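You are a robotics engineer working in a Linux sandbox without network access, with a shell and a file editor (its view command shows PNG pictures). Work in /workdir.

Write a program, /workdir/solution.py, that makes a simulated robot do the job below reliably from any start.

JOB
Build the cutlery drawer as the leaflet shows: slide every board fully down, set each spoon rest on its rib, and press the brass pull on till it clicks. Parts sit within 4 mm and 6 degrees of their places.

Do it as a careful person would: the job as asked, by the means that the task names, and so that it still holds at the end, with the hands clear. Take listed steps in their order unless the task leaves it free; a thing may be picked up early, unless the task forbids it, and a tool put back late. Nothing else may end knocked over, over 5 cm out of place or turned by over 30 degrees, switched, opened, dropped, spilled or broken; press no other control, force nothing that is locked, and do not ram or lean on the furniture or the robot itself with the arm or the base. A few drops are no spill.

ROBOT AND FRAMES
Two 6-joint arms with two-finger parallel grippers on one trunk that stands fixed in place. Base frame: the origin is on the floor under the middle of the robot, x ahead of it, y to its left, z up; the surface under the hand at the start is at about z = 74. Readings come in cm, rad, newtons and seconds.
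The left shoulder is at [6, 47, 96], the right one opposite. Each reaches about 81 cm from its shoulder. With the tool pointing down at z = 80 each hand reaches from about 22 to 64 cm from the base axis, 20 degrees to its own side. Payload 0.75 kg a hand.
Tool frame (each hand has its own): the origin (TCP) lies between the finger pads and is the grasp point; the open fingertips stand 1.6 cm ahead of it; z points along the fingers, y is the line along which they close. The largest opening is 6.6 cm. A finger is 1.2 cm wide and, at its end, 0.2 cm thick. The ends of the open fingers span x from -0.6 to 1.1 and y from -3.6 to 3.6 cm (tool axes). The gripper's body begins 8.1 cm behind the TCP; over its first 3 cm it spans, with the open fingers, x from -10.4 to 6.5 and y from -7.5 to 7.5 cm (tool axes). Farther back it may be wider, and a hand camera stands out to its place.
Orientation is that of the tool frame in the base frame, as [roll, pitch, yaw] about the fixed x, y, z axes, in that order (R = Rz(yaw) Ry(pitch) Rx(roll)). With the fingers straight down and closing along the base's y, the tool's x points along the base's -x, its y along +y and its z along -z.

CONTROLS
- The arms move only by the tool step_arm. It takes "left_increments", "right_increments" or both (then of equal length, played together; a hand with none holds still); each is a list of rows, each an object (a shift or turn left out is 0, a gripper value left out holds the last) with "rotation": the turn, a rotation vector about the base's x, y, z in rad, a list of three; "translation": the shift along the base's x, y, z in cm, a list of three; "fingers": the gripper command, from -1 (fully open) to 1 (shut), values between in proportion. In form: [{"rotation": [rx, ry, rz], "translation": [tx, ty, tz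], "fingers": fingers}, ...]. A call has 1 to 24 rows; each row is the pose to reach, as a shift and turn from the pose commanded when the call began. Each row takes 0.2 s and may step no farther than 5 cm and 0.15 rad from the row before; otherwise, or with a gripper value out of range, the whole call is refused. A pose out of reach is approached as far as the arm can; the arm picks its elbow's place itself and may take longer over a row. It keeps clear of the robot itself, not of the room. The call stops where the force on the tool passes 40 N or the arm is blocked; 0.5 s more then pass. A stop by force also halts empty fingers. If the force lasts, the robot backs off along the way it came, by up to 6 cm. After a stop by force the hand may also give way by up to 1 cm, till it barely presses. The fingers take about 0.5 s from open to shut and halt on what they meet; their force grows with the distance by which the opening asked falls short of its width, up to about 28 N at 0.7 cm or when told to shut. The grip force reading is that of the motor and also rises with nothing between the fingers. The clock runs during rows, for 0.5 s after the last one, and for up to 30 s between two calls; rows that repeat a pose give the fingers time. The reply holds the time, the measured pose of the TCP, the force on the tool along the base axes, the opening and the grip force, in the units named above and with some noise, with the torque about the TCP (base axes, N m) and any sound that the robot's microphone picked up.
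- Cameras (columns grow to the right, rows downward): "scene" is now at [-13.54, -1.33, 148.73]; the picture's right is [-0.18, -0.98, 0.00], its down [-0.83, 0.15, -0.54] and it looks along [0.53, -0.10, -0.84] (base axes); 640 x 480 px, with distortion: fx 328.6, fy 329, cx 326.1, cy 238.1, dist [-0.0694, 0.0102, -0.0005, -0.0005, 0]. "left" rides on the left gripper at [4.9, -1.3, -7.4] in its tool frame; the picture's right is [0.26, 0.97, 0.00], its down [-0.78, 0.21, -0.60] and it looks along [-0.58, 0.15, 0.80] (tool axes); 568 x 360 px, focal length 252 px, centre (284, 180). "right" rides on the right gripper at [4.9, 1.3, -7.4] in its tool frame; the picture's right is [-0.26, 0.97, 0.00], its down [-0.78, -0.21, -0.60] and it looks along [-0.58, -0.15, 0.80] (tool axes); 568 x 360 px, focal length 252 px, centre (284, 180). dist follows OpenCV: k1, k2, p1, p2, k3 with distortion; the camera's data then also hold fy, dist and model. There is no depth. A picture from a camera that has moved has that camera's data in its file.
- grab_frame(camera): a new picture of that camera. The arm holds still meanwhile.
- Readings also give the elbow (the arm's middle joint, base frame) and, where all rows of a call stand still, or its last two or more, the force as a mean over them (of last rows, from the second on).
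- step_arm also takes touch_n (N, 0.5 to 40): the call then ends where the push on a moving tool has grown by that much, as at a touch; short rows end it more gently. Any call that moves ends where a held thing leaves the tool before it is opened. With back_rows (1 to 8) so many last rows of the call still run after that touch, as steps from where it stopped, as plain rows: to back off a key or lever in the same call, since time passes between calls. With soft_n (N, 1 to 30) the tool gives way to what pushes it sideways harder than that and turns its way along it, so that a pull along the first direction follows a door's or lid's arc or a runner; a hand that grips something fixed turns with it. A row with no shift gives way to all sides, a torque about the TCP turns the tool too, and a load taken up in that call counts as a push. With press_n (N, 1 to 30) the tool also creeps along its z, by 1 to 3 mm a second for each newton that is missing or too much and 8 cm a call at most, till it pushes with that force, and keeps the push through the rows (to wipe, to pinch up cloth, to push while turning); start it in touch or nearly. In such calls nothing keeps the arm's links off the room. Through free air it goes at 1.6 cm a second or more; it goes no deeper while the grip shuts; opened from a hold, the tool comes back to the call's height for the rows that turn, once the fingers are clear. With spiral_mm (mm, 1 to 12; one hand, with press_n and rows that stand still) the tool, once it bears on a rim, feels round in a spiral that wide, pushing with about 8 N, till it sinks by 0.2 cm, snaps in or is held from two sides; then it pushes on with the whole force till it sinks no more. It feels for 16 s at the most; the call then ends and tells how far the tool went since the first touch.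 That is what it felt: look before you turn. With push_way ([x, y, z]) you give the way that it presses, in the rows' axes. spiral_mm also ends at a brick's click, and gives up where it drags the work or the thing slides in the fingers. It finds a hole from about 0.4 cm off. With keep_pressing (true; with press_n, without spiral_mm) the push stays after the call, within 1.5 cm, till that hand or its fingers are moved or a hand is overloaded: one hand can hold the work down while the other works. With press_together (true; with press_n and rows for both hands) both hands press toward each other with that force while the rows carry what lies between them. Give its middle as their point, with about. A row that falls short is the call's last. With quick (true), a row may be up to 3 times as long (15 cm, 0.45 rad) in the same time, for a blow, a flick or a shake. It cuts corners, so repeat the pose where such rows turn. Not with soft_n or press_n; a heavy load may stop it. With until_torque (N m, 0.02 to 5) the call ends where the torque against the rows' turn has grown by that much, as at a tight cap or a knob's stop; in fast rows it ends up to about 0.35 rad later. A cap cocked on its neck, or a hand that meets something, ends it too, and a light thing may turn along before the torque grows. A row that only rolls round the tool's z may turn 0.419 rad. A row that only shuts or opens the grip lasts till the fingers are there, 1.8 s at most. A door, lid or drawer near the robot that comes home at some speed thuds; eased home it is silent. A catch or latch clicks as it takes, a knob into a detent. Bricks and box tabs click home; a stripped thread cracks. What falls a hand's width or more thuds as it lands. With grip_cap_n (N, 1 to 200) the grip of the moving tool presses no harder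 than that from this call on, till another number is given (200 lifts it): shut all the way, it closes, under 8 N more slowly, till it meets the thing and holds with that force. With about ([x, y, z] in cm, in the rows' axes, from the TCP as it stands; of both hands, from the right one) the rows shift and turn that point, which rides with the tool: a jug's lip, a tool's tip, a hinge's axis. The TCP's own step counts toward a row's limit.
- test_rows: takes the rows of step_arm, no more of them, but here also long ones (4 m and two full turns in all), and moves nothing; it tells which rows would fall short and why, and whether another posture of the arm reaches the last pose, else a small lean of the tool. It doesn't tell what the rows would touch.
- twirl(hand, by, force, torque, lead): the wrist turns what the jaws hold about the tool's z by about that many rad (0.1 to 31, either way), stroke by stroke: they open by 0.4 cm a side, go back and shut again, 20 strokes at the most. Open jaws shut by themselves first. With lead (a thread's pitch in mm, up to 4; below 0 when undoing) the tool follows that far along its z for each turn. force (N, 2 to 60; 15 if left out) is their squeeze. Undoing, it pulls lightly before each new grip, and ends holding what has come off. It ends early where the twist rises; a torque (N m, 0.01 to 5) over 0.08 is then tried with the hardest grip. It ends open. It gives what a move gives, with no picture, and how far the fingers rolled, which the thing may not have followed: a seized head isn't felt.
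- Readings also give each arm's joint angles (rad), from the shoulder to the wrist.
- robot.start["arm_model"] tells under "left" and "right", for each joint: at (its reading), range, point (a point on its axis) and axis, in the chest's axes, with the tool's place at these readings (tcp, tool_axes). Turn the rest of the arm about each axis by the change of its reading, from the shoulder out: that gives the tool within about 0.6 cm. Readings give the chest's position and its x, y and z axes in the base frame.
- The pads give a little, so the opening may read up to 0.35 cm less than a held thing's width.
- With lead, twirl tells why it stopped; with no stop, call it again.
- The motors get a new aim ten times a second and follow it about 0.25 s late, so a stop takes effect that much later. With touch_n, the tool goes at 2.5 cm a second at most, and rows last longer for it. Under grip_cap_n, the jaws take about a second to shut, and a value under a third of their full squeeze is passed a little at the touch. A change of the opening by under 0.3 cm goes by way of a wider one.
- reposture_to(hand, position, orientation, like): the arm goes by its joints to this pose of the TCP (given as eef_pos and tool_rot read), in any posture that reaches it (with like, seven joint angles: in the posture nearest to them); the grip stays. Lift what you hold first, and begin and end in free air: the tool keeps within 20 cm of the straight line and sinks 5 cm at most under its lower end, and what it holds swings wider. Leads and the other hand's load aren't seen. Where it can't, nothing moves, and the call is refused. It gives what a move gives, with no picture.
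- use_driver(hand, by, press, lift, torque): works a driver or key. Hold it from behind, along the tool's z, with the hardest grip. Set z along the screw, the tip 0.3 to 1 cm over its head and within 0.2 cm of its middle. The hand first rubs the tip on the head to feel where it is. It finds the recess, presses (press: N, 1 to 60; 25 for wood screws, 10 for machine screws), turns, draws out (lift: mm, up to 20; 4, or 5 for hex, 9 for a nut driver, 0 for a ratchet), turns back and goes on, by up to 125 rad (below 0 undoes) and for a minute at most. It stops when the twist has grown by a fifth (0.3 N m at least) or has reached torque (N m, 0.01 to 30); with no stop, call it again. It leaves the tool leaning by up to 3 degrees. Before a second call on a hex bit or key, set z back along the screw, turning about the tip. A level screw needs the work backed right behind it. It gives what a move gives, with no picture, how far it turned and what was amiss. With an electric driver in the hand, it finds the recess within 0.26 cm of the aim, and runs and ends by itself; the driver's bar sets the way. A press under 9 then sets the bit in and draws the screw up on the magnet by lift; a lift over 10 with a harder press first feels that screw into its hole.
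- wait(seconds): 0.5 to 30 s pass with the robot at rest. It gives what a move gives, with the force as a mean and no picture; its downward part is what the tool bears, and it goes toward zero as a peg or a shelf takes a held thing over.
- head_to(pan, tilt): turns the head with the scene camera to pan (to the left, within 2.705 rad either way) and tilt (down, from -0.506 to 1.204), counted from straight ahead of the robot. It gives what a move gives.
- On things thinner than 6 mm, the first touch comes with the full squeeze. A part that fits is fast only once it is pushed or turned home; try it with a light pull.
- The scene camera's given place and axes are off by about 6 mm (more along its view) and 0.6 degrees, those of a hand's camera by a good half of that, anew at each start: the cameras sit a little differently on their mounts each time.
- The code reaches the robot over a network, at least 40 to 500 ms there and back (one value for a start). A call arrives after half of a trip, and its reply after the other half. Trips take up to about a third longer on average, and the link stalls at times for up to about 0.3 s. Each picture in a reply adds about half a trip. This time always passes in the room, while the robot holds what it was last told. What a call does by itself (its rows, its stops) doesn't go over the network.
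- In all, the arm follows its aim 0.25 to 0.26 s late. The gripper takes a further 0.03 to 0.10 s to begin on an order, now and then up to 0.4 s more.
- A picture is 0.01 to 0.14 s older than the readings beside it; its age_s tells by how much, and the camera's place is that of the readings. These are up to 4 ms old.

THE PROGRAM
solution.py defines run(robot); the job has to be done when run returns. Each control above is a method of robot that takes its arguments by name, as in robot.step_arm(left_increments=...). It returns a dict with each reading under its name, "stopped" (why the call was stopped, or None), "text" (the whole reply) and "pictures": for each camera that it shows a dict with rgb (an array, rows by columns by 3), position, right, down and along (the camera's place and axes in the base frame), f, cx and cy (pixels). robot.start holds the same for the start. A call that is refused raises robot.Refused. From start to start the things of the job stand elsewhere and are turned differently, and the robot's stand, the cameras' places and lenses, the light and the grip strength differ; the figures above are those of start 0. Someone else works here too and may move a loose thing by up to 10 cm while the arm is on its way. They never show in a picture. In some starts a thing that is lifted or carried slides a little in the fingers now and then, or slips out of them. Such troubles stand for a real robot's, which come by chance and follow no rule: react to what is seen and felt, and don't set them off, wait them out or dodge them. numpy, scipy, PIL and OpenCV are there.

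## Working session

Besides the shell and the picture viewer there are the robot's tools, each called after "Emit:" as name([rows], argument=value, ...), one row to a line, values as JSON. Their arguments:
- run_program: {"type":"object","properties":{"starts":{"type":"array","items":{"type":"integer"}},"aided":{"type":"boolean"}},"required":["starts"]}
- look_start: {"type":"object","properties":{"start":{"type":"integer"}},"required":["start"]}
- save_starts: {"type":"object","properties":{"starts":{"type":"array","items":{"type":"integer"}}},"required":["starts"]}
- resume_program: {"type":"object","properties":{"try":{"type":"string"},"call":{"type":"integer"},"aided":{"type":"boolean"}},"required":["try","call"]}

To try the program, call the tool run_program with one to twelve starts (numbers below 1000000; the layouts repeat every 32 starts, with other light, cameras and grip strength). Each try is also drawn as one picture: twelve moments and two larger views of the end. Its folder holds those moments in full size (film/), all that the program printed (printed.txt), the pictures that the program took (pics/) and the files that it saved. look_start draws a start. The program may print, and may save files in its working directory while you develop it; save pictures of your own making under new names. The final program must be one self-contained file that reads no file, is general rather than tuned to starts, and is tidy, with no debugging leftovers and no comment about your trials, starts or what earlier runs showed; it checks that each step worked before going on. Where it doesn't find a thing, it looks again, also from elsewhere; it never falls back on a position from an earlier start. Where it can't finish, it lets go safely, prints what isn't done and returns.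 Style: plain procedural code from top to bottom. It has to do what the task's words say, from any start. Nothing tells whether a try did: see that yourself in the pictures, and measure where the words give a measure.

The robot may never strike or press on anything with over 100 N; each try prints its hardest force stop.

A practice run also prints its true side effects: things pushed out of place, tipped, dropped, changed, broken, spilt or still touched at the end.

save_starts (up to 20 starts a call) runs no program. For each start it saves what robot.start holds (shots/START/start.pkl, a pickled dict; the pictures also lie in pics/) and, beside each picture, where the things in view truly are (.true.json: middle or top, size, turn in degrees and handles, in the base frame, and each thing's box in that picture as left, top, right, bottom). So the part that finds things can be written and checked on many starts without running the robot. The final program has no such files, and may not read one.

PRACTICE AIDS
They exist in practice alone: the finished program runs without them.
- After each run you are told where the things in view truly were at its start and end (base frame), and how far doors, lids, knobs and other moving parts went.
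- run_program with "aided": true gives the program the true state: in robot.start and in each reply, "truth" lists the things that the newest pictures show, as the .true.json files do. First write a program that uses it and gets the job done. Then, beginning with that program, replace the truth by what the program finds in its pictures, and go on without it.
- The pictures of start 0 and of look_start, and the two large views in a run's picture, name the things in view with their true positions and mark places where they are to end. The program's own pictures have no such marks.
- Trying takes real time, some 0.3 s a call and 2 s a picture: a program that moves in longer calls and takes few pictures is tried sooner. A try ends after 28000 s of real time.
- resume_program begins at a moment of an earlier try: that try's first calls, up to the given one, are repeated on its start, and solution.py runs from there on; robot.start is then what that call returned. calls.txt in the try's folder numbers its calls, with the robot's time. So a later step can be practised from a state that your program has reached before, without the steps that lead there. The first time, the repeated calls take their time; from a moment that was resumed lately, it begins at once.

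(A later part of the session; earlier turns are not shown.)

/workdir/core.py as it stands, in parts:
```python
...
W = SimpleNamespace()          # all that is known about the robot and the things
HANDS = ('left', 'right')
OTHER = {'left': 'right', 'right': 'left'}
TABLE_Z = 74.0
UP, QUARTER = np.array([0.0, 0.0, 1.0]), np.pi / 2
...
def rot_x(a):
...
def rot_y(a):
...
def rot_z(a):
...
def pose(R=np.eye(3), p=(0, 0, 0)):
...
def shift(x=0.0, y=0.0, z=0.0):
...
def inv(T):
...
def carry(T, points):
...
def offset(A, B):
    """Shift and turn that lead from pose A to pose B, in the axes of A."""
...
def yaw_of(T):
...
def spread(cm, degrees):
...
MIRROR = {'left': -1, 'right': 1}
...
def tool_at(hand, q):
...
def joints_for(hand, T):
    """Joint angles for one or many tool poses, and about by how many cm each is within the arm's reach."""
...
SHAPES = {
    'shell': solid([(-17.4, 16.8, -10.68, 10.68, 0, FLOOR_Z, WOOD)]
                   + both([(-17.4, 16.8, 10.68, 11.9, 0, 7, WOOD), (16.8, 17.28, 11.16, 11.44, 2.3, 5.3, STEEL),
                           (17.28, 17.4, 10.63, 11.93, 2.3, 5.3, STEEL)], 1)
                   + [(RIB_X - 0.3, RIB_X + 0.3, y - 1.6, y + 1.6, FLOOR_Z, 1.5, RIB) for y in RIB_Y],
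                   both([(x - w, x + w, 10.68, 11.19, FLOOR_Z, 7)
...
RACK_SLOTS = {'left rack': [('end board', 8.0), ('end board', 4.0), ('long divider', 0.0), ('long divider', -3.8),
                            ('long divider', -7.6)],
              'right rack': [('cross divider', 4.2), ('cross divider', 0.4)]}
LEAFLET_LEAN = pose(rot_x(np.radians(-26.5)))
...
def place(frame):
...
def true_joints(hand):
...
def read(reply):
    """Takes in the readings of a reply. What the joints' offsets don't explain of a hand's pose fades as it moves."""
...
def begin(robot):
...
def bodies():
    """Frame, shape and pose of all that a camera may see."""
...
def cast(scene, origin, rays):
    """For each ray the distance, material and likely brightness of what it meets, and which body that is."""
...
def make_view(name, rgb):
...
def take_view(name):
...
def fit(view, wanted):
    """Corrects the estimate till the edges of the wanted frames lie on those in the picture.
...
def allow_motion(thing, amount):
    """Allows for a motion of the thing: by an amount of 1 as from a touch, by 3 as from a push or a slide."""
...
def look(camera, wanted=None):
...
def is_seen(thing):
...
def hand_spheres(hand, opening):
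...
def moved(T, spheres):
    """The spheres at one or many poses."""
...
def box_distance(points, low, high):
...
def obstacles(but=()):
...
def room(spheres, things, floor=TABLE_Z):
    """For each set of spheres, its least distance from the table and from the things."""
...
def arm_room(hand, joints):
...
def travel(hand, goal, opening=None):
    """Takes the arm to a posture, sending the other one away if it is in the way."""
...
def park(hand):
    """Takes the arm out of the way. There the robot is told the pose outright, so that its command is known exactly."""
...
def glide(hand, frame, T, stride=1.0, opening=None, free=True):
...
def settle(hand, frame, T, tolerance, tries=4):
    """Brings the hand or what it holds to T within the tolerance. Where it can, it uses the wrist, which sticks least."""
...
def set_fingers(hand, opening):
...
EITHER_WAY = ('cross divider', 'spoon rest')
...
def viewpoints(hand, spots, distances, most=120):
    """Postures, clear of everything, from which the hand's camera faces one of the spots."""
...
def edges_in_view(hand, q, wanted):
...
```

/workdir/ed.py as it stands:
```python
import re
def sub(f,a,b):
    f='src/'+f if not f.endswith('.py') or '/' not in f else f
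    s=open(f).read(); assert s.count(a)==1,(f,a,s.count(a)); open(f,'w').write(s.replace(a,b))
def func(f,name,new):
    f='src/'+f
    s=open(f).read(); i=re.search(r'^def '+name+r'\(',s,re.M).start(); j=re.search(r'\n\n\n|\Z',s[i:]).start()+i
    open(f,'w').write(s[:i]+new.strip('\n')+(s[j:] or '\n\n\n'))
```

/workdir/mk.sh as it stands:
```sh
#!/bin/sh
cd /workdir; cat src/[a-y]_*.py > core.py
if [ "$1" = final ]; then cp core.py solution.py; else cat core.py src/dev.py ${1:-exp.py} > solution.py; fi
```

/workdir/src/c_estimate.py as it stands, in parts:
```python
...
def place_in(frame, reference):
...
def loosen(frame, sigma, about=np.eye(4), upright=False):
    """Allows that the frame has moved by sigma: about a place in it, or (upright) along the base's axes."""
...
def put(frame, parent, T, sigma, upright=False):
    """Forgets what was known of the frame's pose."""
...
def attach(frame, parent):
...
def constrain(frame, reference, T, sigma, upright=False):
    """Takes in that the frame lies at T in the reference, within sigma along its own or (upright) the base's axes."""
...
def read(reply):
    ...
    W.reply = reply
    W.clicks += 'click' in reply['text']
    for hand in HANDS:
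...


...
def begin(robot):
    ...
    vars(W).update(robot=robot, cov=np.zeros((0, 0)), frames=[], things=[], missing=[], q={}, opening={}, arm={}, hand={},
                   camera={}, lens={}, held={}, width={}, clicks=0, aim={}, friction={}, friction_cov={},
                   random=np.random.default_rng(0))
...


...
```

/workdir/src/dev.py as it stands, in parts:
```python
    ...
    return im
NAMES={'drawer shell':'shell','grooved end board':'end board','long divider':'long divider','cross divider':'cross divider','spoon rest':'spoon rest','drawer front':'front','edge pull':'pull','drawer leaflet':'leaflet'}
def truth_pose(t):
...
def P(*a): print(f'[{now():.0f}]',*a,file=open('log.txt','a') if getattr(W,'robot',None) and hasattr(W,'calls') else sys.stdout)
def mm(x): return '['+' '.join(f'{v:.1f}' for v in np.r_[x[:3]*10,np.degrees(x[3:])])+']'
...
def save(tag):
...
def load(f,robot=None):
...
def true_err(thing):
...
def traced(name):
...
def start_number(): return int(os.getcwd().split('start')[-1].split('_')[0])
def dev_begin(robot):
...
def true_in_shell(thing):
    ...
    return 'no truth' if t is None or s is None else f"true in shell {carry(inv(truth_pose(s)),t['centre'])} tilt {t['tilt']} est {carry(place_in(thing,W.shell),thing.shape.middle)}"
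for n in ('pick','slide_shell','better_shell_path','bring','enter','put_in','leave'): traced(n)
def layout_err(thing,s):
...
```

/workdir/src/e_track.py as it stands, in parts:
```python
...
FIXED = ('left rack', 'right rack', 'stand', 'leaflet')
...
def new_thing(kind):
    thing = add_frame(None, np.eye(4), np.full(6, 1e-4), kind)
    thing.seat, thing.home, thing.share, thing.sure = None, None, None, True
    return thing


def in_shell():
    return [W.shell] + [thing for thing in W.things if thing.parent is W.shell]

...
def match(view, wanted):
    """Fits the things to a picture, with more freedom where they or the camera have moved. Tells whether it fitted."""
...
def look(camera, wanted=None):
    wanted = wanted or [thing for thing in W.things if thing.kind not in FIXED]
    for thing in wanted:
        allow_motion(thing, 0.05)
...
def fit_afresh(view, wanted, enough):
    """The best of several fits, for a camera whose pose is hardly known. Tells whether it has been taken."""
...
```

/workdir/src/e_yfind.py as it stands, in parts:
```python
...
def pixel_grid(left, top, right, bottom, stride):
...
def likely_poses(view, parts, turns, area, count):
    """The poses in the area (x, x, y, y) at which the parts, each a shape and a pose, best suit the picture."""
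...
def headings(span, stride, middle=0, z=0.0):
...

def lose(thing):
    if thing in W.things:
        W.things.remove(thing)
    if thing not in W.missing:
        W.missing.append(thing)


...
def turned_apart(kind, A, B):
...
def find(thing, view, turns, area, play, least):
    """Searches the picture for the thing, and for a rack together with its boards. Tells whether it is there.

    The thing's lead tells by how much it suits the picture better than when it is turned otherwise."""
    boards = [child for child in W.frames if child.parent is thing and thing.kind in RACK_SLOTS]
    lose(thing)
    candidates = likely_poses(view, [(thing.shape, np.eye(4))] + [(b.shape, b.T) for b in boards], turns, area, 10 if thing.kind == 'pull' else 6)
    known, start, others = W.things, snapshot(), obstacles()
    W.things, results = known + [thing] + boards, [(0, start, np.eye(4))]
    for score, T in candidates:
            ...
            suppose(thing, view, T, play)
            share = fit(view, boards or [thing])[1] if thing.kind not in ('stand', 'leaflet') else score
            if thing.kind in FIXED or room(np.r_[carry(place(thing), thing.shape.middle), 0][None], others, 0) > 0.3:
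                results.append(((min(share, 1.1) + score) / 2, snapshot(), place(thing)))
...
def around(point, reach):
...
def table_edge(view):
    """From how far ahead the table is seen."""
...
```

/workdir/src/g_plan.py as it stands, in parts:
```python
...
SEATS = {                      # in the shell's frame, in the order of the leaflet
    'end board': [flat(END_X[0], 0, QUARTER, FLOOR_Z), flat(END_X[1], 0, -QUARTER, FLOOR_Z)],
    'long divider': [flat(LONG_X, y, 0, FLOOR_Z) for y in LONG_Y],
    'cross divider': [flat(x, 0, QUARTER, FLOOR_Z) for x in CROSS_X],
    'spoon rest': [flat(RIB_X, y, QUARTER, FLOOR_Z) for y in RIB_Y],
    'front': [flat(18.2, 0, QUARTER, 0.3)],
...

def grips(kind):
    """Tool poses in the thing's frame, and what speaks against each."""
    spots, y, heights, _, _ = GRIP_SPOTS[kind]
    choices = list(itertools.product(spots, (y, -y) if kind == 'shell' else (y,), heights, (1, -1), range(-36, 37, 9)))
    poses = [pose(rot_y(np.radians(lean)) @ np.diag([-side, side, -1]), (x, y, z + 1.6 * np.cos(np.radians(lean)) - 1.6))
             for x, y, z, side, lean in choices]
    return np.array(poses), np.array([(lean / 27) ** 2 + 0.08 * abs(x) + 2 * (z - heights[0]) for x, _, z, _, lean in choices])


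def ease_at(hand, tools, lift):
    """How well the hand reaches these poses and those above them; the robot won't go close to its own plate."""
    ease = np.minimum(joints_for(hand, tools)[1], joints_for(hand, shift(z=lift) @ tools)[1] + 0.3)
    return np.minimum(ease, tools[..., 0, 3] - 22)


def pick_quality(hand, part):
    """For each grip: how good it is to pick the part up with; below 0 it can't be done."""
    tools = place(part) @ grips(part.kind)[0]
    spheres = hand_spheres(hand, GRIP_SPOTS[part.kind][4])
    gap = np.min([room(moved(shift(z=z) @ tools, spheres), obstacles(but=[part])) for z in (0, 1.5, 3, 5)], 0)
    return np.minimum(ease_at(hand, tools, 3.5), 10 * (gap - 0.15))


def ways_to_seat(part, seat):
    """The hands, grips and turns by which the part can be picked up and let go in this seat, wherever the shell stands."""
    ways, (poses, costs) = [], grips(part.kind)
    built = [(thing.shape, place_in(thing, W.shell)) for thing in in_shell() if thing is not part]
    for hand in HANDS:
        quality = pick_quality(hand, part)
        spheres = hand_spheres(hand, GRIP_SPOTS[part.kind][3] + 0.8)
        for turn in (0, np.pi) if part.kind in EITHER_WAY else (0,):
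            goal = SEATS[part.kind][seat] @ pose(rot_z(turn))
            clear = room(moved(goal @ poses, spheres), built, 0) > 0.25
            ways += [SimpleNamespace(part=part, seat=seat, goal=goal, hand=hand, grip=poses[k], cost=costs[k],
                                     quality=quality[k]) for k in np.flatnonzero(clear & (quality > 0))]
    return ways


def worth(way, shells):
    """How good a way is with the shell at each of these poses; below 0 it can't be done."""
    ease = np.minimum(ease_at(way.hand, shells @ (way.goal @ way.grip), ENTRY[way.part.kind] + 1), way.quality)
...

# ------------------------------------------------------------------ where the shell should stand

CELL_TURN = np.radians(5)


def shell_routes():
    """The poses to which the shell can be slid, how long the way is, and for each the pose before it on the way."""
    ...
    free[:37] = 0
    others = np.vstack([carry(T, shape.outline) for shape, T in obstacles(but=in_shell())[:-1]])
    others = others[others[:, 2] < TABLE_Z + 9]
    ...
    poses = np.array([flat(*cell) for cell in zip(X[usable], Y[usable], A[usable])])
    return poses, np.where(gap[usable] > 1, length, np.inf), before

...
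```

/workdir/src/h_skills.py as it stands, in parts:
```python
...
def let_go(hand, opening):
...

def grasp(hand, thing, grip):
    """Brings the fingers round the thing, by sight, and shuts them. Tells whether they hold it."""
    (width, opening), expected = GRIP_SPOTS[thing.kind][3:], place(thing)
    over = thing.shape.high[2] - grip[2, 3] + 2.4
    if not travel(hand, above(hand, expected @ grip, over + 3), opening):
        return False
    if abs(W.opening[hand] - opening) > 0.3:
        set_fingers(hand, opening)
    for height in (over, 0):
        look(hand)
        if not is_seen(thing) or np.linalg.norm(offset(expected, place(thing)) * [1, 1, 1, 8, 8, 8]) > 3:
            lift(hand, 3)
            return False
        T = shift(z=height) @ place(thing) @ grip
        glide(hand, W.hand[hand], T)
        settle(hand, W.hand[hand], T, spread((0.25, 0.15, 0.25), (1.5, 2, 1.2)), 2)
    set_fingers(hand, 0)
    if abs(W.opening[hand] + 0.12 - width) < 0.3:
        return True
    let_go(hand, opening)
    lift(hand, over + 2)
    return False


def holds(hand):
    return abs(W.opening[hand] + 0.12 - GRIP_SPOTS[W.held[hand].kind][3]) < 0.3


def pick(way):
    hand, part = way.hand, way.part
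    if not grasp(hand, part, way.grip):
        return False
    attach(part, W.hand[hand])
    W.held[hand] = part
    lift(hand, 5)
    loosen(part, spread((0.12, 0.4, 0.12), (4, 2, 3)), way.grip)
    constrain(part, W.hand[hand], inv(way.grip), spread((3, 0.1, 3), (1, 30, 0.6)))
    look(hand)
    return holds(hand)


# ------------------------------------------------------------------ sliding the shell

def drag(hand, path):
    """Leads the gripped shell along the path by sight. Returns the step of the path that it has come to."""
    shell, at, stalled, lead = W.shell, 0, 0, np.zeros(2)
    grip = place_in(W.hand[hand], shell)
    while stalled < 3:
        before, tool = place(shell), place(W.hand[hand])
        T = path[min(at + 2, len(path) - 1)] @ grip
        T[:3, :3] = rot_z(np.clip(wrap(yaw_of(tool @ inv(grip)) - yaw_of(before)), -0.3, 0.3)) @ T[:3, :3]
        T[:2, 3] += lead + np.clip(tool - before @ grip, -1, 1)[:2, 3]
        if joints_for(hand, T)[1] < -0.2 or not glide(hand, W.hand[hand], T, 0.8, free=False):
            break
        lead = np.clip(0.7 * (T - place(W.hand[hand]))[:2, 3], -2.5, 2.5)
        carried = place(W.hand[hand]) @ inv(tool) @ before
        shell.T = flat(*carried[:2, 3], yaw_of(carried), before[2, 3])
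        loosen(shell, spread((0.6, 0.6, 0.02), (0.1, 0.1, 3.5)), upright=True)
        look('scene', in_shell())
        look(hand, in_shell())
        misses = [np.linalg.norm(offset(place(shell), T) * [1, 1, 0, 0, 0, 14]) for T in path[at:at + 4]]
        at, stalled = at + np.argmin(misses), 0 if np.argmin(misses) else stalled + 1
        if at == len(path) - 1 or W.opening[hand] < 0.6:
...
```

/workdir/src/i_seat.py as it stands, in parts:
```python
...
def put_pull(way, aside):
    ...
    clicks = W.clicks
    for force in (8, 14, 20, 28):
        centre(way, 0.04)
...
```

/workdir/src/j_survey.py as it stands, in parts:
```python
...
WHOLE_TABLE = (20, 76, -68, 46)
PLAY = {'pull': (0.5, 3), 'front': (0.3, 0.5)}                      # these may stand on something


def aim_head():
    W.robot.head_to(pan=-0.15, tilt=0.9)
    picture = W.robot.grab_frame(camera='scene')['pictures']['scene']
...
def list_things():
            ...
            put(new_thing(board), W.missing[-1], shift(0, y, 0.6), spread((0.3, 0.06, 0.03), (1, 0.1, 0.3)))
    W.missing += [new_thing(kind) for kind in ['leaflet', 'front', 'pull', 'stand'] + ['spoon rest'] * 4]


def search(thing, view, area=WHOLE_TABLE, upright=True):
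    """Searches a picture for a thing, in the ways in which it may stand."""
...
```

```bash
cd /workdir && cp -r src src_ctx5 && cat > e1.py <<'E'
from ed import *
# ---------------- finding
sub('e_track.py',"thing.seat, thing.home, thing.share, thing.sure = None, None, None, True",
    "thing.seat, thing.home, thing.share, thing.sure, thing.fallen = None, None, None, True, False")
sub('e_track.py',"def in_shell():","""def movables():
    return [thing for thing in W.things if thing.kind not in FIXED]


def in_shell():""")
sub('e_track.py',"    wanted = wanted or [thing for thing in W.things if thing.kind not in FIXED]\n","    wanted = wanted or movables()\n")
func('e_yfind.py','lose','''
def lose(thing):
    W.things = [other for other in W.things if thing not in (other, other.parent)]
    if thing not in W.missing:
        W.missing.append(thing)
''')
sub('e_yfind.py',"for a rack together with its boards. Tells","together with the parts that stand in it. Tells")
sub('e_yfind.py',"boards = [child for child in W.frames if child.parent is thing and thing.kind in RACK_SLOTS]","parts = [child for child in W.frames if child.parent is thing and child not in W.missing]")
sub('e_yfind.py',"""    candidates = likely_poses(view, [(thing.shape, np.eye(4))] + [(b.shape, b.T) for b in boards], turns, area, 10 if thing.kind == 'pull' else 6)
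""","""    shapes = [(thing.shape, np.eye(4))] + [(part.shape, part.T) for part in parts]
    candidates = likely_poses(view, shapes, turns, area, 10 if thing.kind == 'pull' or thing.fallen else 6)
""")
sub('e_yfind.py',"known + [thing] + boards,","known + [thing] + parts,")
sub('e_yfind.py',"share = fit(view, boards or [thing])[1] if thing.kind not in ('stand', 'leaflet') else score",
 "wanted = parts + [thing] * (thing.kind not in FIXED)\n            share = fit(view, wanted)[1] if wanted else score")
sub('e_yfind.py',"if thing.kind in FIXED or room(","if thing.kind in FIXED or room(")
func('e_yfind.py','resting','''
def resting(kind, fallen):
    """The ways in which a part can stand on the table (the pull also tipped onto its lip) and, once fallen, lie on it."""
    shape, poses = SHAPES[kind], []
    turns = [np.eye(3)] + [rot_x(0.4)] * (kind == 'pull')
    turns += [rot_x(QUARTER), rot_x(-QUARTER), rot_x(np.pi), rot_y(QUARTER), rot_y(-QUARTER)] * fallen
    for R in turns:
        corners = (shape.outline - shape.middle) @ R.T
        if R[2, 2] > 0.9 or np.ptp(corners[:, 2]) < 3.2 * np.ptp(corners[:, :2], axis=0).min():
            span = 180 if abs(R[2, 2]) > 0.9 and kind in EITHER_WAY else 360
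            poses += [T @ pose(R, (0, 0, -corners[:, 2].min())) @ shift(*-shape.middle)
                      for T in headings(span, min(15, 80 / shape.radius))]
    return poses
''')
s=open('src/j_survey.py').read()
i=s.index('def search(')
open('src/j_survey.py','w').write(s[:i]+'''def search(thing, view, area=WHOLE_TABLE, least=0.6):
    """Searches a picture for a thing, in the ways in which it may stand or lie."""
    kind = thing.kind
    if kind in RACK_SLOTS:
        return find(thing, view, headings(12, 3), (30, 62, 8, 50) if kind == 'left rack' else (30, 62, -55, -12), FIRM, 0.5)
    if kind == 'leaflet':
        return find(thing, view, [T @ LEAFLET_LEAN for T in headings(36, 3, -90)], (58, 84, -24, 18), (0.3, 2), 0.45)
    if kind == 'stand':
        return find(thing, view, headings(30, 10), (20, 45, -45, -20), FIRM, 0.62)
    play = (1, 6) if thing.fallen else PLAY.get(kind, FIRM)
    found = find(thing, view, resting(kind, thing.fallen), area, play, 0.45 if kind == 'shell' else least)
    thing.sure = found and kind in ('shell', 'spoon rest') and not thing.fallen and thing.share > 0.7 and thing.lead > 0.05
    return found


def peer(hand, point, distances, liking, margin=3):
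    """Takes a picture of a point from the clear posture that is liked best."""
    joints = viewpoints(hand, np.array([point]), distances, 200)
    joints = joints[arm_room(hand, joints) > margin] if len(joints) else joints
    for q in sorted(joints, key=liking, reverse=True)[:4]:
        if travel(hand, q, 6.6):
            return take_view(hand)
    return None


def hand_near(point):
    hand = 'left' if point[1] > 0 else 'right'
    return OTHER[hand] if W.held[hand] else hand


def eye_at(hand, q):
    return (tool_at(hand, q) @ W.camera[hand].T)[:3, 3]


def calibrate_arm(hand):
    """Finds the offsets of an arm's joints from looks at the things, with the forearm rolled this way and that."""
    wanted, done = [thing for thing in movables() if thing.sure or thing is W.shell], 0
    point = place(W.shell)[:3, 3] * [1, 0.5, 1] - [0, 10 * MIRROR[hand], 0]

    def liking(q):
        return np.log(1 + len(edges_in_view(hand, q, wanted)[2].uv)) - abs(q[3] - (0, 1, -1)[done])

    for _ in range(7):
        view = peer(hand, point, (30, 44), liking, 7)
        done += view is not None and fit_afresh(view, wanted, 0.66)
        if done == 3:
            break
    park(hand)
    return done > 0


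def inspect(thing):
    """Looks at a thing from close by, till it is clear that it is there and which way round it stands."""
    hand, votes = hand_near(place(thing)[:3, 3]), []
    for _ in range(5):
        T = place(thing)
        point, axis = carry(T, thing.shape.middle), T[:3, int(thing.shape.radius > 5)]

        def liking(q):
            sight = point - eye_at(hand, q)
            count = len(edges_in_view(hand, q, [thing])[2].uv)
            return np.log(1 + count) + 4 * min(abs(sight @ axis) / np.linalg.norm(sight), 0.8) + 0.25 * W.random.normal()

        view = peer(hand, point, np.array([13, 22]) + thing.shape.radius, liking)
        if view is None:
            continue
        match(view, [other for other in movables() if other.sure])
        if not search(thing, view, around(point, 7), 0.65):
            return False
        votes.append((place(thing), thing.lead))
        if sum(lead if turned_apart(thing.kind, U, place(thing)) < 0.25 else -lead for U, lead in votes) > 0.11:
            break
    thing.sure = True
    return True


def in_sight(eye, points):
    far = np.linalg.norm(points - eye, axis=1)
    return cast(bodies(), eye, (points - eye) / far[:, None])[0] > far


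def hunt(thing, last_seen):
    """Searches for a part with the hands' cameras: near where it was last seen, and where the head can't see."""
    points = np.pad(pixel_grid(W.table_edge - 2, -66, 72, 44, 2).reshape(-1, 2), ((0, 0), (0, 1)), constant_values=TABLE_Z + 1.2)
    points = points[room(np.pad(points, ((0, 0), (0, 1)))[:, None], obstacles(), 0) > 0]
    chance = np.where(in_sight(place(W.camera['scene'])[:3, 3], points), 0.1, 1)
    chance /= 1 + (np.linalg.norm(points - last_seen, axis=1) / 15) ** 2
    near = cdist(points, points, 'chebyshev') < 11
    for _ in range(8):
        best = np.argmax(near @ chance)
        hand, spot = hand_near(points[best]), np.flatnonzero(near[best])
        view = peer(hand, points[best], np.array([24, 34]) + thing.shape.radius,
                    lambda q: in_sight(eye_at(hand, q), points[spot]) @ chance[spot])
        chance[spot] *= np.where(in_sight(eye_at(hand, true_joints(hand)), points[spot]), 0.05, 0.5)
        if view is not None:
            match(view, movables())
            if search(thing, view, around(points[best], 12), 0.65) and inspect(thing):
                return True
    return False


def find_again(thing):
    """Searches for a thing that isn't where it was taken to be."""
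    last_seen = place(thing)[:3, 3]
    lose(thing)
    for hand in HANDS:
        park(hand)
    view = take_view('scene')
    match(view, movables())
    if any(search(thing, view, area) and inspect(thing) for area in (around(last_seen, 15), WHOLE_TABLE)):
        return True
    return hunt(thing, last_seen)


def survey():
    """Finds all the things and the errors of both arms. Tells whether the work can begin."""
    for hand in HANDS:
        fit_afresh(make_view(hand, W.robot.start['pictures'][hand]['rgb']), [W.hand[hand]], 0.78)
    for hand in HANDS:
        park(hand)
    list_things()
    for pan, tilt in ((-0.15, 0.9), (0.1, 1.0), (-0.35, 1.0)):
        view = aim_head(pan, tilt)
        W.table_edge = table_edge(view)
        match(view, movables()) if W.things else None
        for least in (0.75, 0.6):
            for thing in list(W.missing):
                search(thing, view, least=least if thing.kind == 'spoon rest' else 0.6)
        if not any(thing.kind in ('shell', *RACK_SLOTS) for thing in W.missing):
            break
    else:
        return False
    if not all([calibrate_arm(hand) for hand in HANDS]):
        return False
    for thing in [thing for thing in W.things if not thing.sure]:
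        inspect(thing)
    for thing in [thing for thing in W.missing if thing.kind not in FIXED]:
        hunt(thing, np.array([45, -40, TABLE_Z]))
    return W.shell in W.things
'''.replace("        match(view, movables()) if W.things else None\n","        if movables():\n            match(view, movables())\n"))
sub('j_survey.py',"PLAY = {'pull': (0.5, 3), 'front': (0.3, 0.5)}                      # these may stand on something",
 "FIRM, PLAY = (0.03, 0.2), {'pull': (0.5, 3), 'front': (0.3, 0.5)}   # in height and lean; some may stand on something")
sub('j_survey.py',"def aim_head():\n    W.robot.head_to(pan=-0.15, tilt=0.9)","def aim_head(pan, tilt):\n    W.robot.head_to(pan=pan, tilt=tilt)")
sub('j_survey.py',"['leaflet', 'front', 'pull', 'stand'] + ['spoon rest'] * 4]","['leaflet', 'front', 'pull'] + ['spoon rest'] * 4 + ['stand']]")
E
python e1.py; ./mk.sh; cat t5.py
```

```text
from tf import *
for s in map(int,sys.argv[1:]):
    r=start(s); begin(r); W.layout=s+32; v=make_view('scene',r.start['pictures']['scene']['rgb']); list_things(); t0=time.time(); out=[]
    so.P=lambda *a:None
    for t in list(W.missing):
        ok=search(t,v); out.append(f"{t.kind[:2]} {t.share:.2f} "+(layout_err(t,s) if t.kind in NAMES.values() else str(place(t)[:2,3].round(0))) if ok else f'{t.kind[:2]} NO {t.share:.2f}')
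    print(s,table_edge(v),'|'.join(out),f'{time.time()-t0:.0f}s',flush=True)
```

```bash
cd /workdir && cat > e1.py <<'E'
from ed import *
sub('j_survey.py',"FIRM, PLAY = (0.03, 0.2), {'pull': (0.5, 3), 'front': (0.3, 0.5)}   # in height and lean; some may stand on something",
 "FIRM = (0.03, 0.2)             # play in height and lean of what stands right on the table")
sub('j_survey.py',"play = (1, 6) if thing.fallen else PLAY.get(kind, FIRM)","play = (1, 6) if thing.fallen else {'shell': FIRM, 'spoon rest': FIRM, 'pull': (0.5, 3)}.get(kind, (0.4, 1))")
s=open('src/g_plan.py').read()
i=s.index('def grips('); j=s.index('# ------------------------------------------------------------------ where the shell should stand')
s=s[:i]+'''def grips(kind):
    """Tool poses in the thing's frame, and what speaks against each."""
    spots, y, heights, _, _ = GRIP_SPOTS[kind]
    choices = list(itertools.product(spots, (y, -y) if kind == 'shell' else (y,), heights, (1, -1), range(-36, 37, 9)))
    poses = [pose(rot_y(np.radians(lean)) @ np.diag([-side, side, -1]), (x, y, z + 1.6 * np.cos(np.radians(lean)) - 1.6))
             for x, y, z, side, lean in choices]
    return np.array(poses), np.array([(lean / 27) ** 2 + 0.08 * abs(x) + 2 * (z - heights[0]) for x, _, z, _, lean in choices])


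def jaws(kind, grip):
    """The width that a grip takes, and the opening that comes to it."""
    return GRIP_SPOTS[kind][3:] if abs(grip[1, 1]) > 0.5 else (np.ptp(SHAPES[kind].outline @ grip[:3, 1]), 6.6)


def ease_at(hand, tools, lift):
    """How well the hand reaches these poses and those above them; the robot won't go close to its own plate."""
    ease = np.minimum(joints_for(hand, tools)[1], joints_for(hand, shift(z=lift) @ tools)[1] + 0.3)
    return np.minimum(ease, tools[..., 0, 3] - 22)


def grip_quality(hand, tools, opening, things):
    """How well the hand can come down to each of these poses among the things; below 0 it can't."""
    quality, spheres = ease_at(hand, tools, 3.5), hand_spheres(hand, opening)
    for z in (0, 1.5, 3, 5):
        good = quality > 0
        quality[good] = np.minimum(quality[good], 10 * (room(moved(shift(z=z) @ tools[good], spheres), things) - 0.15))
    return quality


def pick_quality(hand, part, shells=None):
    """How well each grip picks the part up: with the shell where it stands, or at each of these poses."""
    tools, opening = place(part) @ grips(part.kind)[0], GRIP_SPOTS[part.kind][4]
    if shells is None:
        return grip_quality(hand, tools, opening, obstacles(but=[part]))[None]
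    quality = np.tile(grip_quality(hand, tools, opening, obstacles(but=[part] + in_shell())), (len(shells), 1))
    near = np.flatnonzero(np.linalg.norm(shells[:, :3, 3] - place(part)[:3, 3], axis=1) < 32)
    spheres, back = hand_spheres(hand, opening), np.linalg.inv(shells[near])
    spheres = np.vstack([spheres[:1], spheres[(spheres[:, 3] > 0.9) & (spheres[:, 2] > -6)]])
    for k in np.flatnonzero(quality[0] > 0):
        placed = moved(back @ tools[k], spheres)
        gap = box_distance(placed[..., :3], np.array([-17.4, -12.4, 0]), np.array([18.5, 12.4, 7.5])) - placed[..., 3]
        quality[near, k] = np.minimum(quality[near, k], 3 * (gap.min(1) - 0.7))
    return quality


def ways_to_seat(job, shells=None):
    """Each hand, part, seat and turn, with how good each grip is for it (below 0: no good) at each pose of the shell."""
    (kind, seats, parts), stands = job, place(W.shell)[None] if shells is None else shells
    poses, costs = grips(kind)
    built = [(thing.shape, place_in(thing, W.shell)) for thing in in_shell() if thing not in parts]
    for hand in HANDS if parts else ():
        picks = [pick_quality(hand, part, shells) for part in parts]
        spheres = hand_spheres(hand, GRIP_SPOTS[kind][3] + 0.8)
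        for seat, turn in itertools.product(seats, (0, np.pi) if kind in EITHER_WAY else (0,)):
            goal = SEATS[kind][seat] @ pose(rot_z(turn))
            k = np.flatnonzero((np.max(picks, (0, 1)) > 0) & (room(moved(goal @ poses, spheres), built, 0) > 0.25))
            ease = ease_at(hand, stands[:, None] @ (goal @ poses[k]), ENTRY[kind] + 1)
            for part, pick_ease in zip(parts, picks) if len(k) else ():
                least = np.minimum(ease, pick_ease[:, k])
                yield SimpleNamespace(part=part, seat=seat, goal=goal, hand=hand, grips=poses[k],
                                      values=np.where(least > 0, 3 + 2 * np.sqrt(np.clip(least, 0, 4)) - costs[k], -1))


def open_jobs():
    """For each step of the leaflet that isn't done: the kind of part, its free seats, and the parts still to go in."""
    jobs = []
    for kind, seats in SEATS.items():
        parts = [thing for thing in W.things if thing.kind == kind]
        free = [seat for seat in range(len(seats)) if seat not in [part.seat for part in parts]]
        if free:
            jobs.append((kind, free, [part for part in parts if part.seat is None]))
    return jobs


def best_way():
    """The best way to go on with the shell where it stands, or None."""
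    ways = [way for way in ways_to_seat(open_jobs()[0]) if way.values.max() > 0]
    for way in ways:
        values = way.values[0] + W.random.normal(size=len(way.grips)) * 0.3 * min(W.setbacks, 3)
        way.grip, way.value = way.grips[np.argmax(np.where(way.values[0] > 0, values, -9))], values.max()
    return max(ways, key=lambda way: way.value, default=None)


# ------------------------------------------------------------------ setting a part aside

def loose_grips(part):
    """Sets of grips to move a part by. A small one may be taken by its sides or by its ends, from all round."""
    if part.kind not in ('spoon rest', 'pull'):
        return [grips(part.kind)[0]]
    pinch = (0, 0, 1.3) if part.kind == 'spoon rest' else (0, -1, 1.2)
    return [np.array([pose(rot_z(closing + side) @ rot_y(lean * side_sign), pinch) @ shift(z=depth - 1.6)
                      for side, side_sign in ((0, 1), (np.pi, -1)) for lean in np.radians(range(0, 360, 9))
                      for depth in (0.3, 0.7)]) for closing in (0, QUARTER)]


def way_aside(part):
    """A hand, a grip and a free place where it can set the part down: upright if it can, or else nearer to that."""
    others, stances = obstacles(but=[part]), np.array(resting(part.kind, part.fallen))
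    uprightness = stances[:, 2, 2].round()
    stances = stances[(np.abs(stances[:, 2, 2] - uprightness) < 0.01) & (uprightness >= min(round(place(part)[2, 2]) + 1, 1))]
    spots = W.random.uniform((W.table_edge + 4, -62, TABLE_Z), (62, 45, TABLE_Z), (3000, 3))
    targets = np.array([shift(*spot) @ stances[W.random.integers(len(stances))] for spot in spots])
    clear = room(moved(targets, np.pad(part.shape.outline[::3], ((0, 0), (0, 1)))), others, 0)
    upright = np.max([ease_at('right', targets @ grip, 3.5) for grip in grips(part.kind)[0][[4, 13]]], 0)
    liking = np.minimum(clear, 6) + np.minimum(upright, 4) + np.minimum(np.abs(spots[:, 1]), 45) / 6 + 10 * targets[:, 2, 2]
    chosen = np.argsort(-np.where((clear > 2.5) & (upright > 1), liking, -99))[:150]
    options = []
    for hand, poses in itertools.product(HANDS, loose_grips(part)):
        opening = jaws(part.kind, poses[0])[1]
        quality = grip_quality(hand, place(part) @ poses, opening, others)
        for k in np.flatnonzero(quality > 0):
            least = np.minimum(grip_quality(hand, targets[chosen] @ poses[k], opening, others), quality[k])
            value = liking[chosen] + 5 * np.sqrt(np.clip(least, 0, 4)) - 3 * (place(part) @ poses[k])[2, 2] - opening
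            n = np.argmax(np.where(least > 0, value, -99))
            if least[n] > 0:
                options.append(SimpleNamespace(part=part, hand=hand, grip=poses[k], target=targets[chosen[n]], value=value[n]))
    return max(options, key=lambda option: option.value, default=None)


'''+s[j:]
open('src/g_plan.py','w').write(s)
sub('g_plan.py',"def shell_routes():","def shell_routes(things):")
sub('g_plan.py',"for shape, T in obstacles(but=in_shell())[:-1]])","for shape, T in things])")
func('g_plan.py','better_shell_path','''
def better_shell_path(without=None):
    """The way to the pose in which the most of the next parts can go in (None if none can), and how good that is."""
    poses, length, before = shell_routes(obstacles(but=in_shell() + [without])[:-1])
    cells = np.r_[np.flatnonzero(before < 0)[np.argmin(length[before < 0])],
                  W.random.permutation(np.flatnonzero(np.isfinite(length)))[:2500]]
    score, going = np.r_[STAYING, -0.03 * length[cells[1:]]], np.arange(len(cells))
    for number, job in enumerate(open_jobs()):
        (kind, seats, parts), shells = job, poses[cells[going]]
        by_seat, by_part = {seat: -np.ones(len(going)) for seat in seats}, {part: -np.ones(len(going)) for part in parts}
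        for way in ways_to_seat(job, shells):
            value = np.where((shells @ way.goal)[:, 0, 3] > W.table_edge, way.values.max(1), -1)
            by_seat[way.seat], by_part[way.part] = np.maximum(by_seat[way.seat], value), np.maximum(by_part[way.part], value)
        values = np.array([*by_seat.values(), *by_part.values()])
        score[going] += np.maximum(values, 0).sum(0) / (2 + 0.6 * number)
        if number == 0:
            score[values.max(0) < 0] = -np.inf
        going = going[(np.min(list(by_seat.values()), 0) > 0) & np.isfinite(score[going])]
        if not len(going):
            break
    path = [cells[score.argmax()]]
    while before[path[-1]] >= 0:
        path.append(before[path[-1]])
    return poses[path[::-1]] if np.isfinite(score.max()) else None, score.max()
''')
sub('g_plan.py',"CELL_TURN = np.radians(5)","CELL_TURN = np.radians(5)\nSTAYING = 3.0                  # what it is worth not to have to slide the shell")
sub('g_plan.py',"return poses, np.where(gap[usable] > 1, length, np.inf), before","return poses, np.where((gap[usable] > 1) | (length == 0), length, np.inf), before")
sub('g_plan.py',"np.flatnonzero(before < 0)[np.argmin(length[before < 0])],\n                  W.random","length.argmin(), W.random")
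# ---------------- skills
func('h_skills.py','grasp','''
def grasp(hand, thing, grip):
    """Brings the fingers round the thing, by sight, and shuts them. Tells whether they hold it."""
    (W.width[hand], opening), expected = jaws(thing.kind, grip), place(thing)
    over = carry(expected, thing.shape.outline)[:, 2].max() - (expected @ grip)[2, 3] + 2.4
    if not travel(hand, above(hand, expected @ grip, over + 3), opening):
        return False
    if abs(W.opening[hand] - opening) > 0.3:
        set_fingers(hand, opening)
    for height in (over, 0):
        look(hand)
        if not is_seen(thing) or np.linalg.norm(offset(expected, place(thing)) * [1, 1, 1, 8, 8, 8]) > 3:
            thing.sure = is_seen(thing)
            lift(hand, 3)
            return False
        T = shift(z=height) @ place(thing) @ grip
        glide(hand, W.hand[hand], T)
        settle(hand, W.hand[hand], T, spread((0.25, 0.15, 0.25), (1.5, 2, 1.2)), 2)
    set_fingers(hand, 0)
    if holds(hand):
        return True
    let_go(hand, opening)
    lift(hand, over + 2)
    thing.sure = False
    return False
''')
func('h_skills.py','holds','''
def holds(hand):
    return abs(W.opening[hand] + 0.12 - W.width[hand]) < 0.3
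''')
func('h_skills.py','pick','''
def pick(way):
    hand, part = way.hand, way.part
    if not grasp(hand, part, way.grip):
        return False
    rise = 8.5 - carry(part.T, part.shape.outline)[:, 2].min() if part.parent is W.shell else 5
    attach(part, W.hand[hand])
    W.held[hand] = part
    lift(hand, rise)
    loosen(part, spread((0.12, 0.4, 0.12), (4, 2, 3)), way.grip)
    closing = np.abs(way.grip[:3, 1]) > 0.5
    constrain(part, W.hand[hand], inv(way.grip), spread(np.where(closing, 0.1, 3), np.where(closing, 30, 0.8)))
    look(hand)
    return holds(hand)


def set_down(way):
    """Stands the held part on the table and lets go of it."""
    hand, part = way.hand, way.part
    if not travel(hand, above(hand, way.target @ inv(part.T), 5)) or not holds(hand):
        return False
    for height in (1.2, -0.1):
        allow_motion(part, 0.7)
        look(hand)
        glide(hand, part, shift(z=height) @ way.target, 0.4, free=height > 0)
    attach(part, None)
    let_go(hand, jaws(part.kind, way.grip)[1])
    lift(hand, 6)
    T = place(part)
    put(part, None, shift(*(T - way.target)[:2, 3]) @ way.target, spread((0.4, 0.4, 0.05), (0.5, 0.5, 4)), upright=True)
    look(hand)
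    part.sure, part.fallen = is_seen(part), way.target[2, 2] < 0.5 or not is_seen(part)
    return True
''')
sub('c_estimate.py',"clicks=0,","clicks=0, setbacks=0,")
sub('c_estimate.py',"W.clicks += 'click' in reply['text']","W.clicks += 'heard' in reply['text']")
sub('dev.py',"for n in ('pick','slide_shell','better_shell_path','bring','enter','put_in','leave'): traced(n)","for n in ('pick','slide_shell','better_shell_path','bring','enter','put_in','leave','set_down','inspect','hunt','find_again','calibrate_arm','press','way_aside'): traced(n)")
sub('i_seat.py',"for force in (8, 14, 20, 28):","for force in (6, 10, 14, 14):")
E
python e1.py
cat > exp.py <<'E'
def report():
    s=start_number()
    P(' '.join(t.kind[:2]+' '+layout_err(t,s) for t in W.things if t.kind in ('shell','front','pull','spoon rest')))
    P('missing',[t.kind for t in W.missing],'edge',W.table_edge,'offs',[(W.arm[h].T*1000).round(0) for h in HANDS])
def parts(n0,n1):
    t0=time.time()
    for n in range(n0,n1):
        for h in HANDS: park(h)
        look('scene')
        way=best_way()
        for _ in range(4):
            if way: break
            path,_=better_shell_path()
            if path is None: P('NO PATH'); return
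            slide_shell(path)
            way=best_way()
        P('WAY',way.part.kind,way.hand,way.seat,way.grip[:3,2:].T.ravel(),'real',int(time.time()-t0)); W.way=way
        if not (pick(way) and bring(way)): return
        if n==12:
            for k in range(4):
                hover(way,2.4,(0,0)); ok=put_pull(way,np.zeros(2))
                if misfit(way)[2]<0.3: break
                withdraw(way,3.2)
        elif not put_in(way): return
        leave(way); part=way.part; part.seat=way.seat; part.home=inv(place(W.shell))@seat_pose(way)
        allow_motion(part,1)
        set_fingers(way.hand,6.6)
        for c in HANDS: look(c,in_shell())
        P('DONE',mm(misfit(way)),true_in_shell(part)); save(str(n))
def run(robot):
    dev_begin(robot)
    ok=survey(); report(); save('s')
    if ok and start_number()//32==1:
        for k in ('end board','long divider','cross divider','spoon rest'): del SEATS[k]
        parts(11,13)
    elif ok:
        for t in [t for t in W.things if t.kind=='pull']+sorted([t for t in W.things if t.kind=='spoon rest'],key=lambda t:-place(t)[0,3])[:1]:
            for _ in range(2):
                way=way_aside(t)
                if way: P('ASIDE',way.hand,(place(t)@way.grip)[:3,2],way.grip[:3,1],way.target[:3,3])
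                if way and pick(way) and set_down(way): P('SET',true_err(t)); break
                if not t.sure: find_again(t)
E
./mk.sh; cat > t13.py <<'E'
from tf import *
for f in sys.argv[1:]:
    load(f); del W.calls; W.setbacks=0
    for t in W.frames:
        if t.kind: t.shape=SHAPES[t.kind]; t.fallen=False
    t0=time.time(); w=best_way(); print(w and w.value,time.time()-t0); t0=time.time()
    p,s=better_shell_path(); print(len(p),p[-1][:2,3],np.degrees(yaw_of(p[-1])),s)
    for t in W.things:
        if t.kind in('pull','spoon rest'):
            way=way_aside(t); print(place(t)[:2,3],way and (way.hand,(place(t)@way.grip)[:3,2],way.grip[:3,1],way.target[:3,3],way.value))
E
python t13.py runs/029_start66/ck_s.pkl
```

```text
6.56201336143495 0.1982109546661377Traceback (most recent call last):
  File "/workdir/t13.py", line 7, in <module>
    p,s=better_shell_path(); print(len(p),p[-1][:2,3],np.degrees(yaw_of(p[-1])),s)
        ~~~~~~~~~~~~~~~~~^^
  File "/workdir/solution.py", line 2181, in g
    t=time.process_time(); r=f(*a,**k); P(name,*[x if isinstance(x,str) else getattr(x,'kind','') for x in a],'->',r if isinstance(r,(bool,np.bool_,int,np.integer,str)) or r is None else type(r).__name__,f'cpu {time.process_time()-t:.1f}'); return r
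                             ~^^^^^^^^
  File "/workdir/solution.py", line 1452, in better_shell_path
    by_seat, by_part = {seat: -np.ones(len(going)) for seat in seats}, {part: -np.ones(len(going)) for part in parts}
                                                                        ^^^^^^^^^^^^^^^^^^^^^^^^^^
TypeError: unhashable type: 'types.SimpleNamespace'
```

```bash
cd /workdir && cat > e1.py <<'E'
from ed import *
sub('g_plan.py',"""        by_seat, by_part = {seat: -np.ones(len(going)) for seat in seats}, {part: -np.ones(len(going)) for part in parts}
""","""        values = -np.ones((len(seats) + len(parts), len(going)))
""")
sub('g_plan.py',"""            by_seat[way.seat], by_part[way.part] = np.maximum(by_seat[way.seat], value), np.maximum(by_part[way.part], value)
        values = np.array([*by_seat.values(), *by_part.values()])
""","""            rows = [seats.index(way.seat), len(seats) + parts.index(way.part)]
            values[rows] = np.maximum(values[rows], value)
""")
sub('g_plan.py',"np.min(list(by_seat.values()), 0) > 0","values[:len(seats)].min(0) > 0")
E
python e1.py; ./mk.sh; python t13.py runs/029_start66/ck_s.pkl runs/029_start82/ck_s.pkl
```

```text
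6.56201336143495 0.18823552131652832
[189] better_shell_path -> tuple cpu 2.9
21 [39.86  1.25] 7.938366919001153 41.939066065744726
[189] way_aside spoon rest -> SimpleNamespace cpu 4.8
[ 33.05 -44.87] ('right', array([ 0.,  0., -1.]), array([0., 1., 0.]), array([ 37.87, -51.42,  74.  ]), np.float64(36.09999622223127))
[189] way_aside spoon rest -> SimpleNamespace cpu 0.8
[ 23.97 -44.94] ('right', array([-0.59,  0.01, -0.81]), array([-1.,  0.,  0.]), array([ 45.41, -51.7 ,  74.  ]), np.float64(31.591039931400374))
[189] way_aside spoon rest -> SimpleNamespace cpu 0.4
[ 62.25 -14.33] ('right', array([ 0.59, -0.01, -0.81]), array([ 1., -0.,  0.]), array([ 49.39, -60.7 ,  74.  ]), np.float64(32.455805707208846))
[189] way_aside spoon rest -> SimpleNamespace cpu 2.5
[ 31.67 -38.19] ('right', array([ 0.,  0., -1.]), array([0., 1., 0.]), array([ 47.67, -54.96,  74.  ]), np.float64(36.09999735600436))
[189] way_aside pull -> SimpleNamespace cpu 0.5
[ 55.5  -42.21] ('right', array([ 0.16, -0.02, -0.99]), array([ 1., -0.,  0.]), array([ 41.07, -58.43,  74.  ]), np.float64(30.42981266990448))
6.635487334422568 0.19195246696472168
[148] better_shell_path -> tuple cpu 3.1
21 [39.63  2.53] 5.0053969332148265 44.544806310939165
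[148] way_aside spoon rest -> SimpleNamespace cpu 3.5
[ 35.4  -49.41] ('right', array([-0., -0., -1.]), array([0., 1., 0.]), array([ 58.64, -59.  ,  74.  ]), np.float64(36.0999999460827))
[148] way_aside spoon rest -> SimpleNamespace cpu 3.2
[ 42.9  -51.39] ('right', array([ 0.,  0., -1.]), array([0., 1., 0.]), array([ 40.73, -61.24,  74.  ]), np.float64(36.09999977890014))
[148] way_aside spoon rest -> SimpleNamespace cpu 1.8
[ 61.71 -25.84] ('right', array([ 0.31,  0.06, -0.95]), array([0., 1., 0.]), array([ 51.45, -59.41,  74.  ]), np.float64(35.950295795384214))
[148] way_aside spoon rest -> SimpleNamespace cpu 1.4
[ 63.46 -36.97] ('right', array([ 0.13,  0.08, -0.99]), array([-0., -1.,  0.]), array([ 53.67, -58.37,  74.  ]), np.float64(36.062913326132))
[148] way_aside pull -> SimpleNamespace cpu 1.5
[ 25.63 -27.8 ] ('right', array([-0.01, -0.15, -0.99]), array([0., 1., 0.]), array([ 54.61, -61.81,  74.  ]), np.float64(34.666795793134746))
```

```bash
cd /workdir && cat > e1.py <<'E'
from ed import *
sub('g_plan.py',"""    return [np.array([pose(rot_z(closing + side) @ rot_y(lean * side_sign), pinch) @ shift(z=depth - 1.6)
                      for side, side_sign in ((0, 1), (np.pi, -1)) for lean in np.radians(range(0, 360, 9))
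                      for depth in (0.3, 0.7)]) for closing in (0, QUARTER)]""",
"""    choices = list(itertools.product((0, np.pi), np.radians(range(0, 360, 9)), (0.3, 0.7)))
    return [np.array([pose(rot_z(closing + side) @ rot_y(lean), pinch) @ shift(z=depth - 1.6) for side, lean, depth in choices])
            for closing in (0, QUARTER)]""")
sub('g_plan.py',"(W.table_edge + 4, -62, TABLE_Z)","(W.table_edge + 4, -57, TABLE_Z)")
E
python e1.py; ./mk.sh; python -c "import solution"
```

```text
(no output)
```

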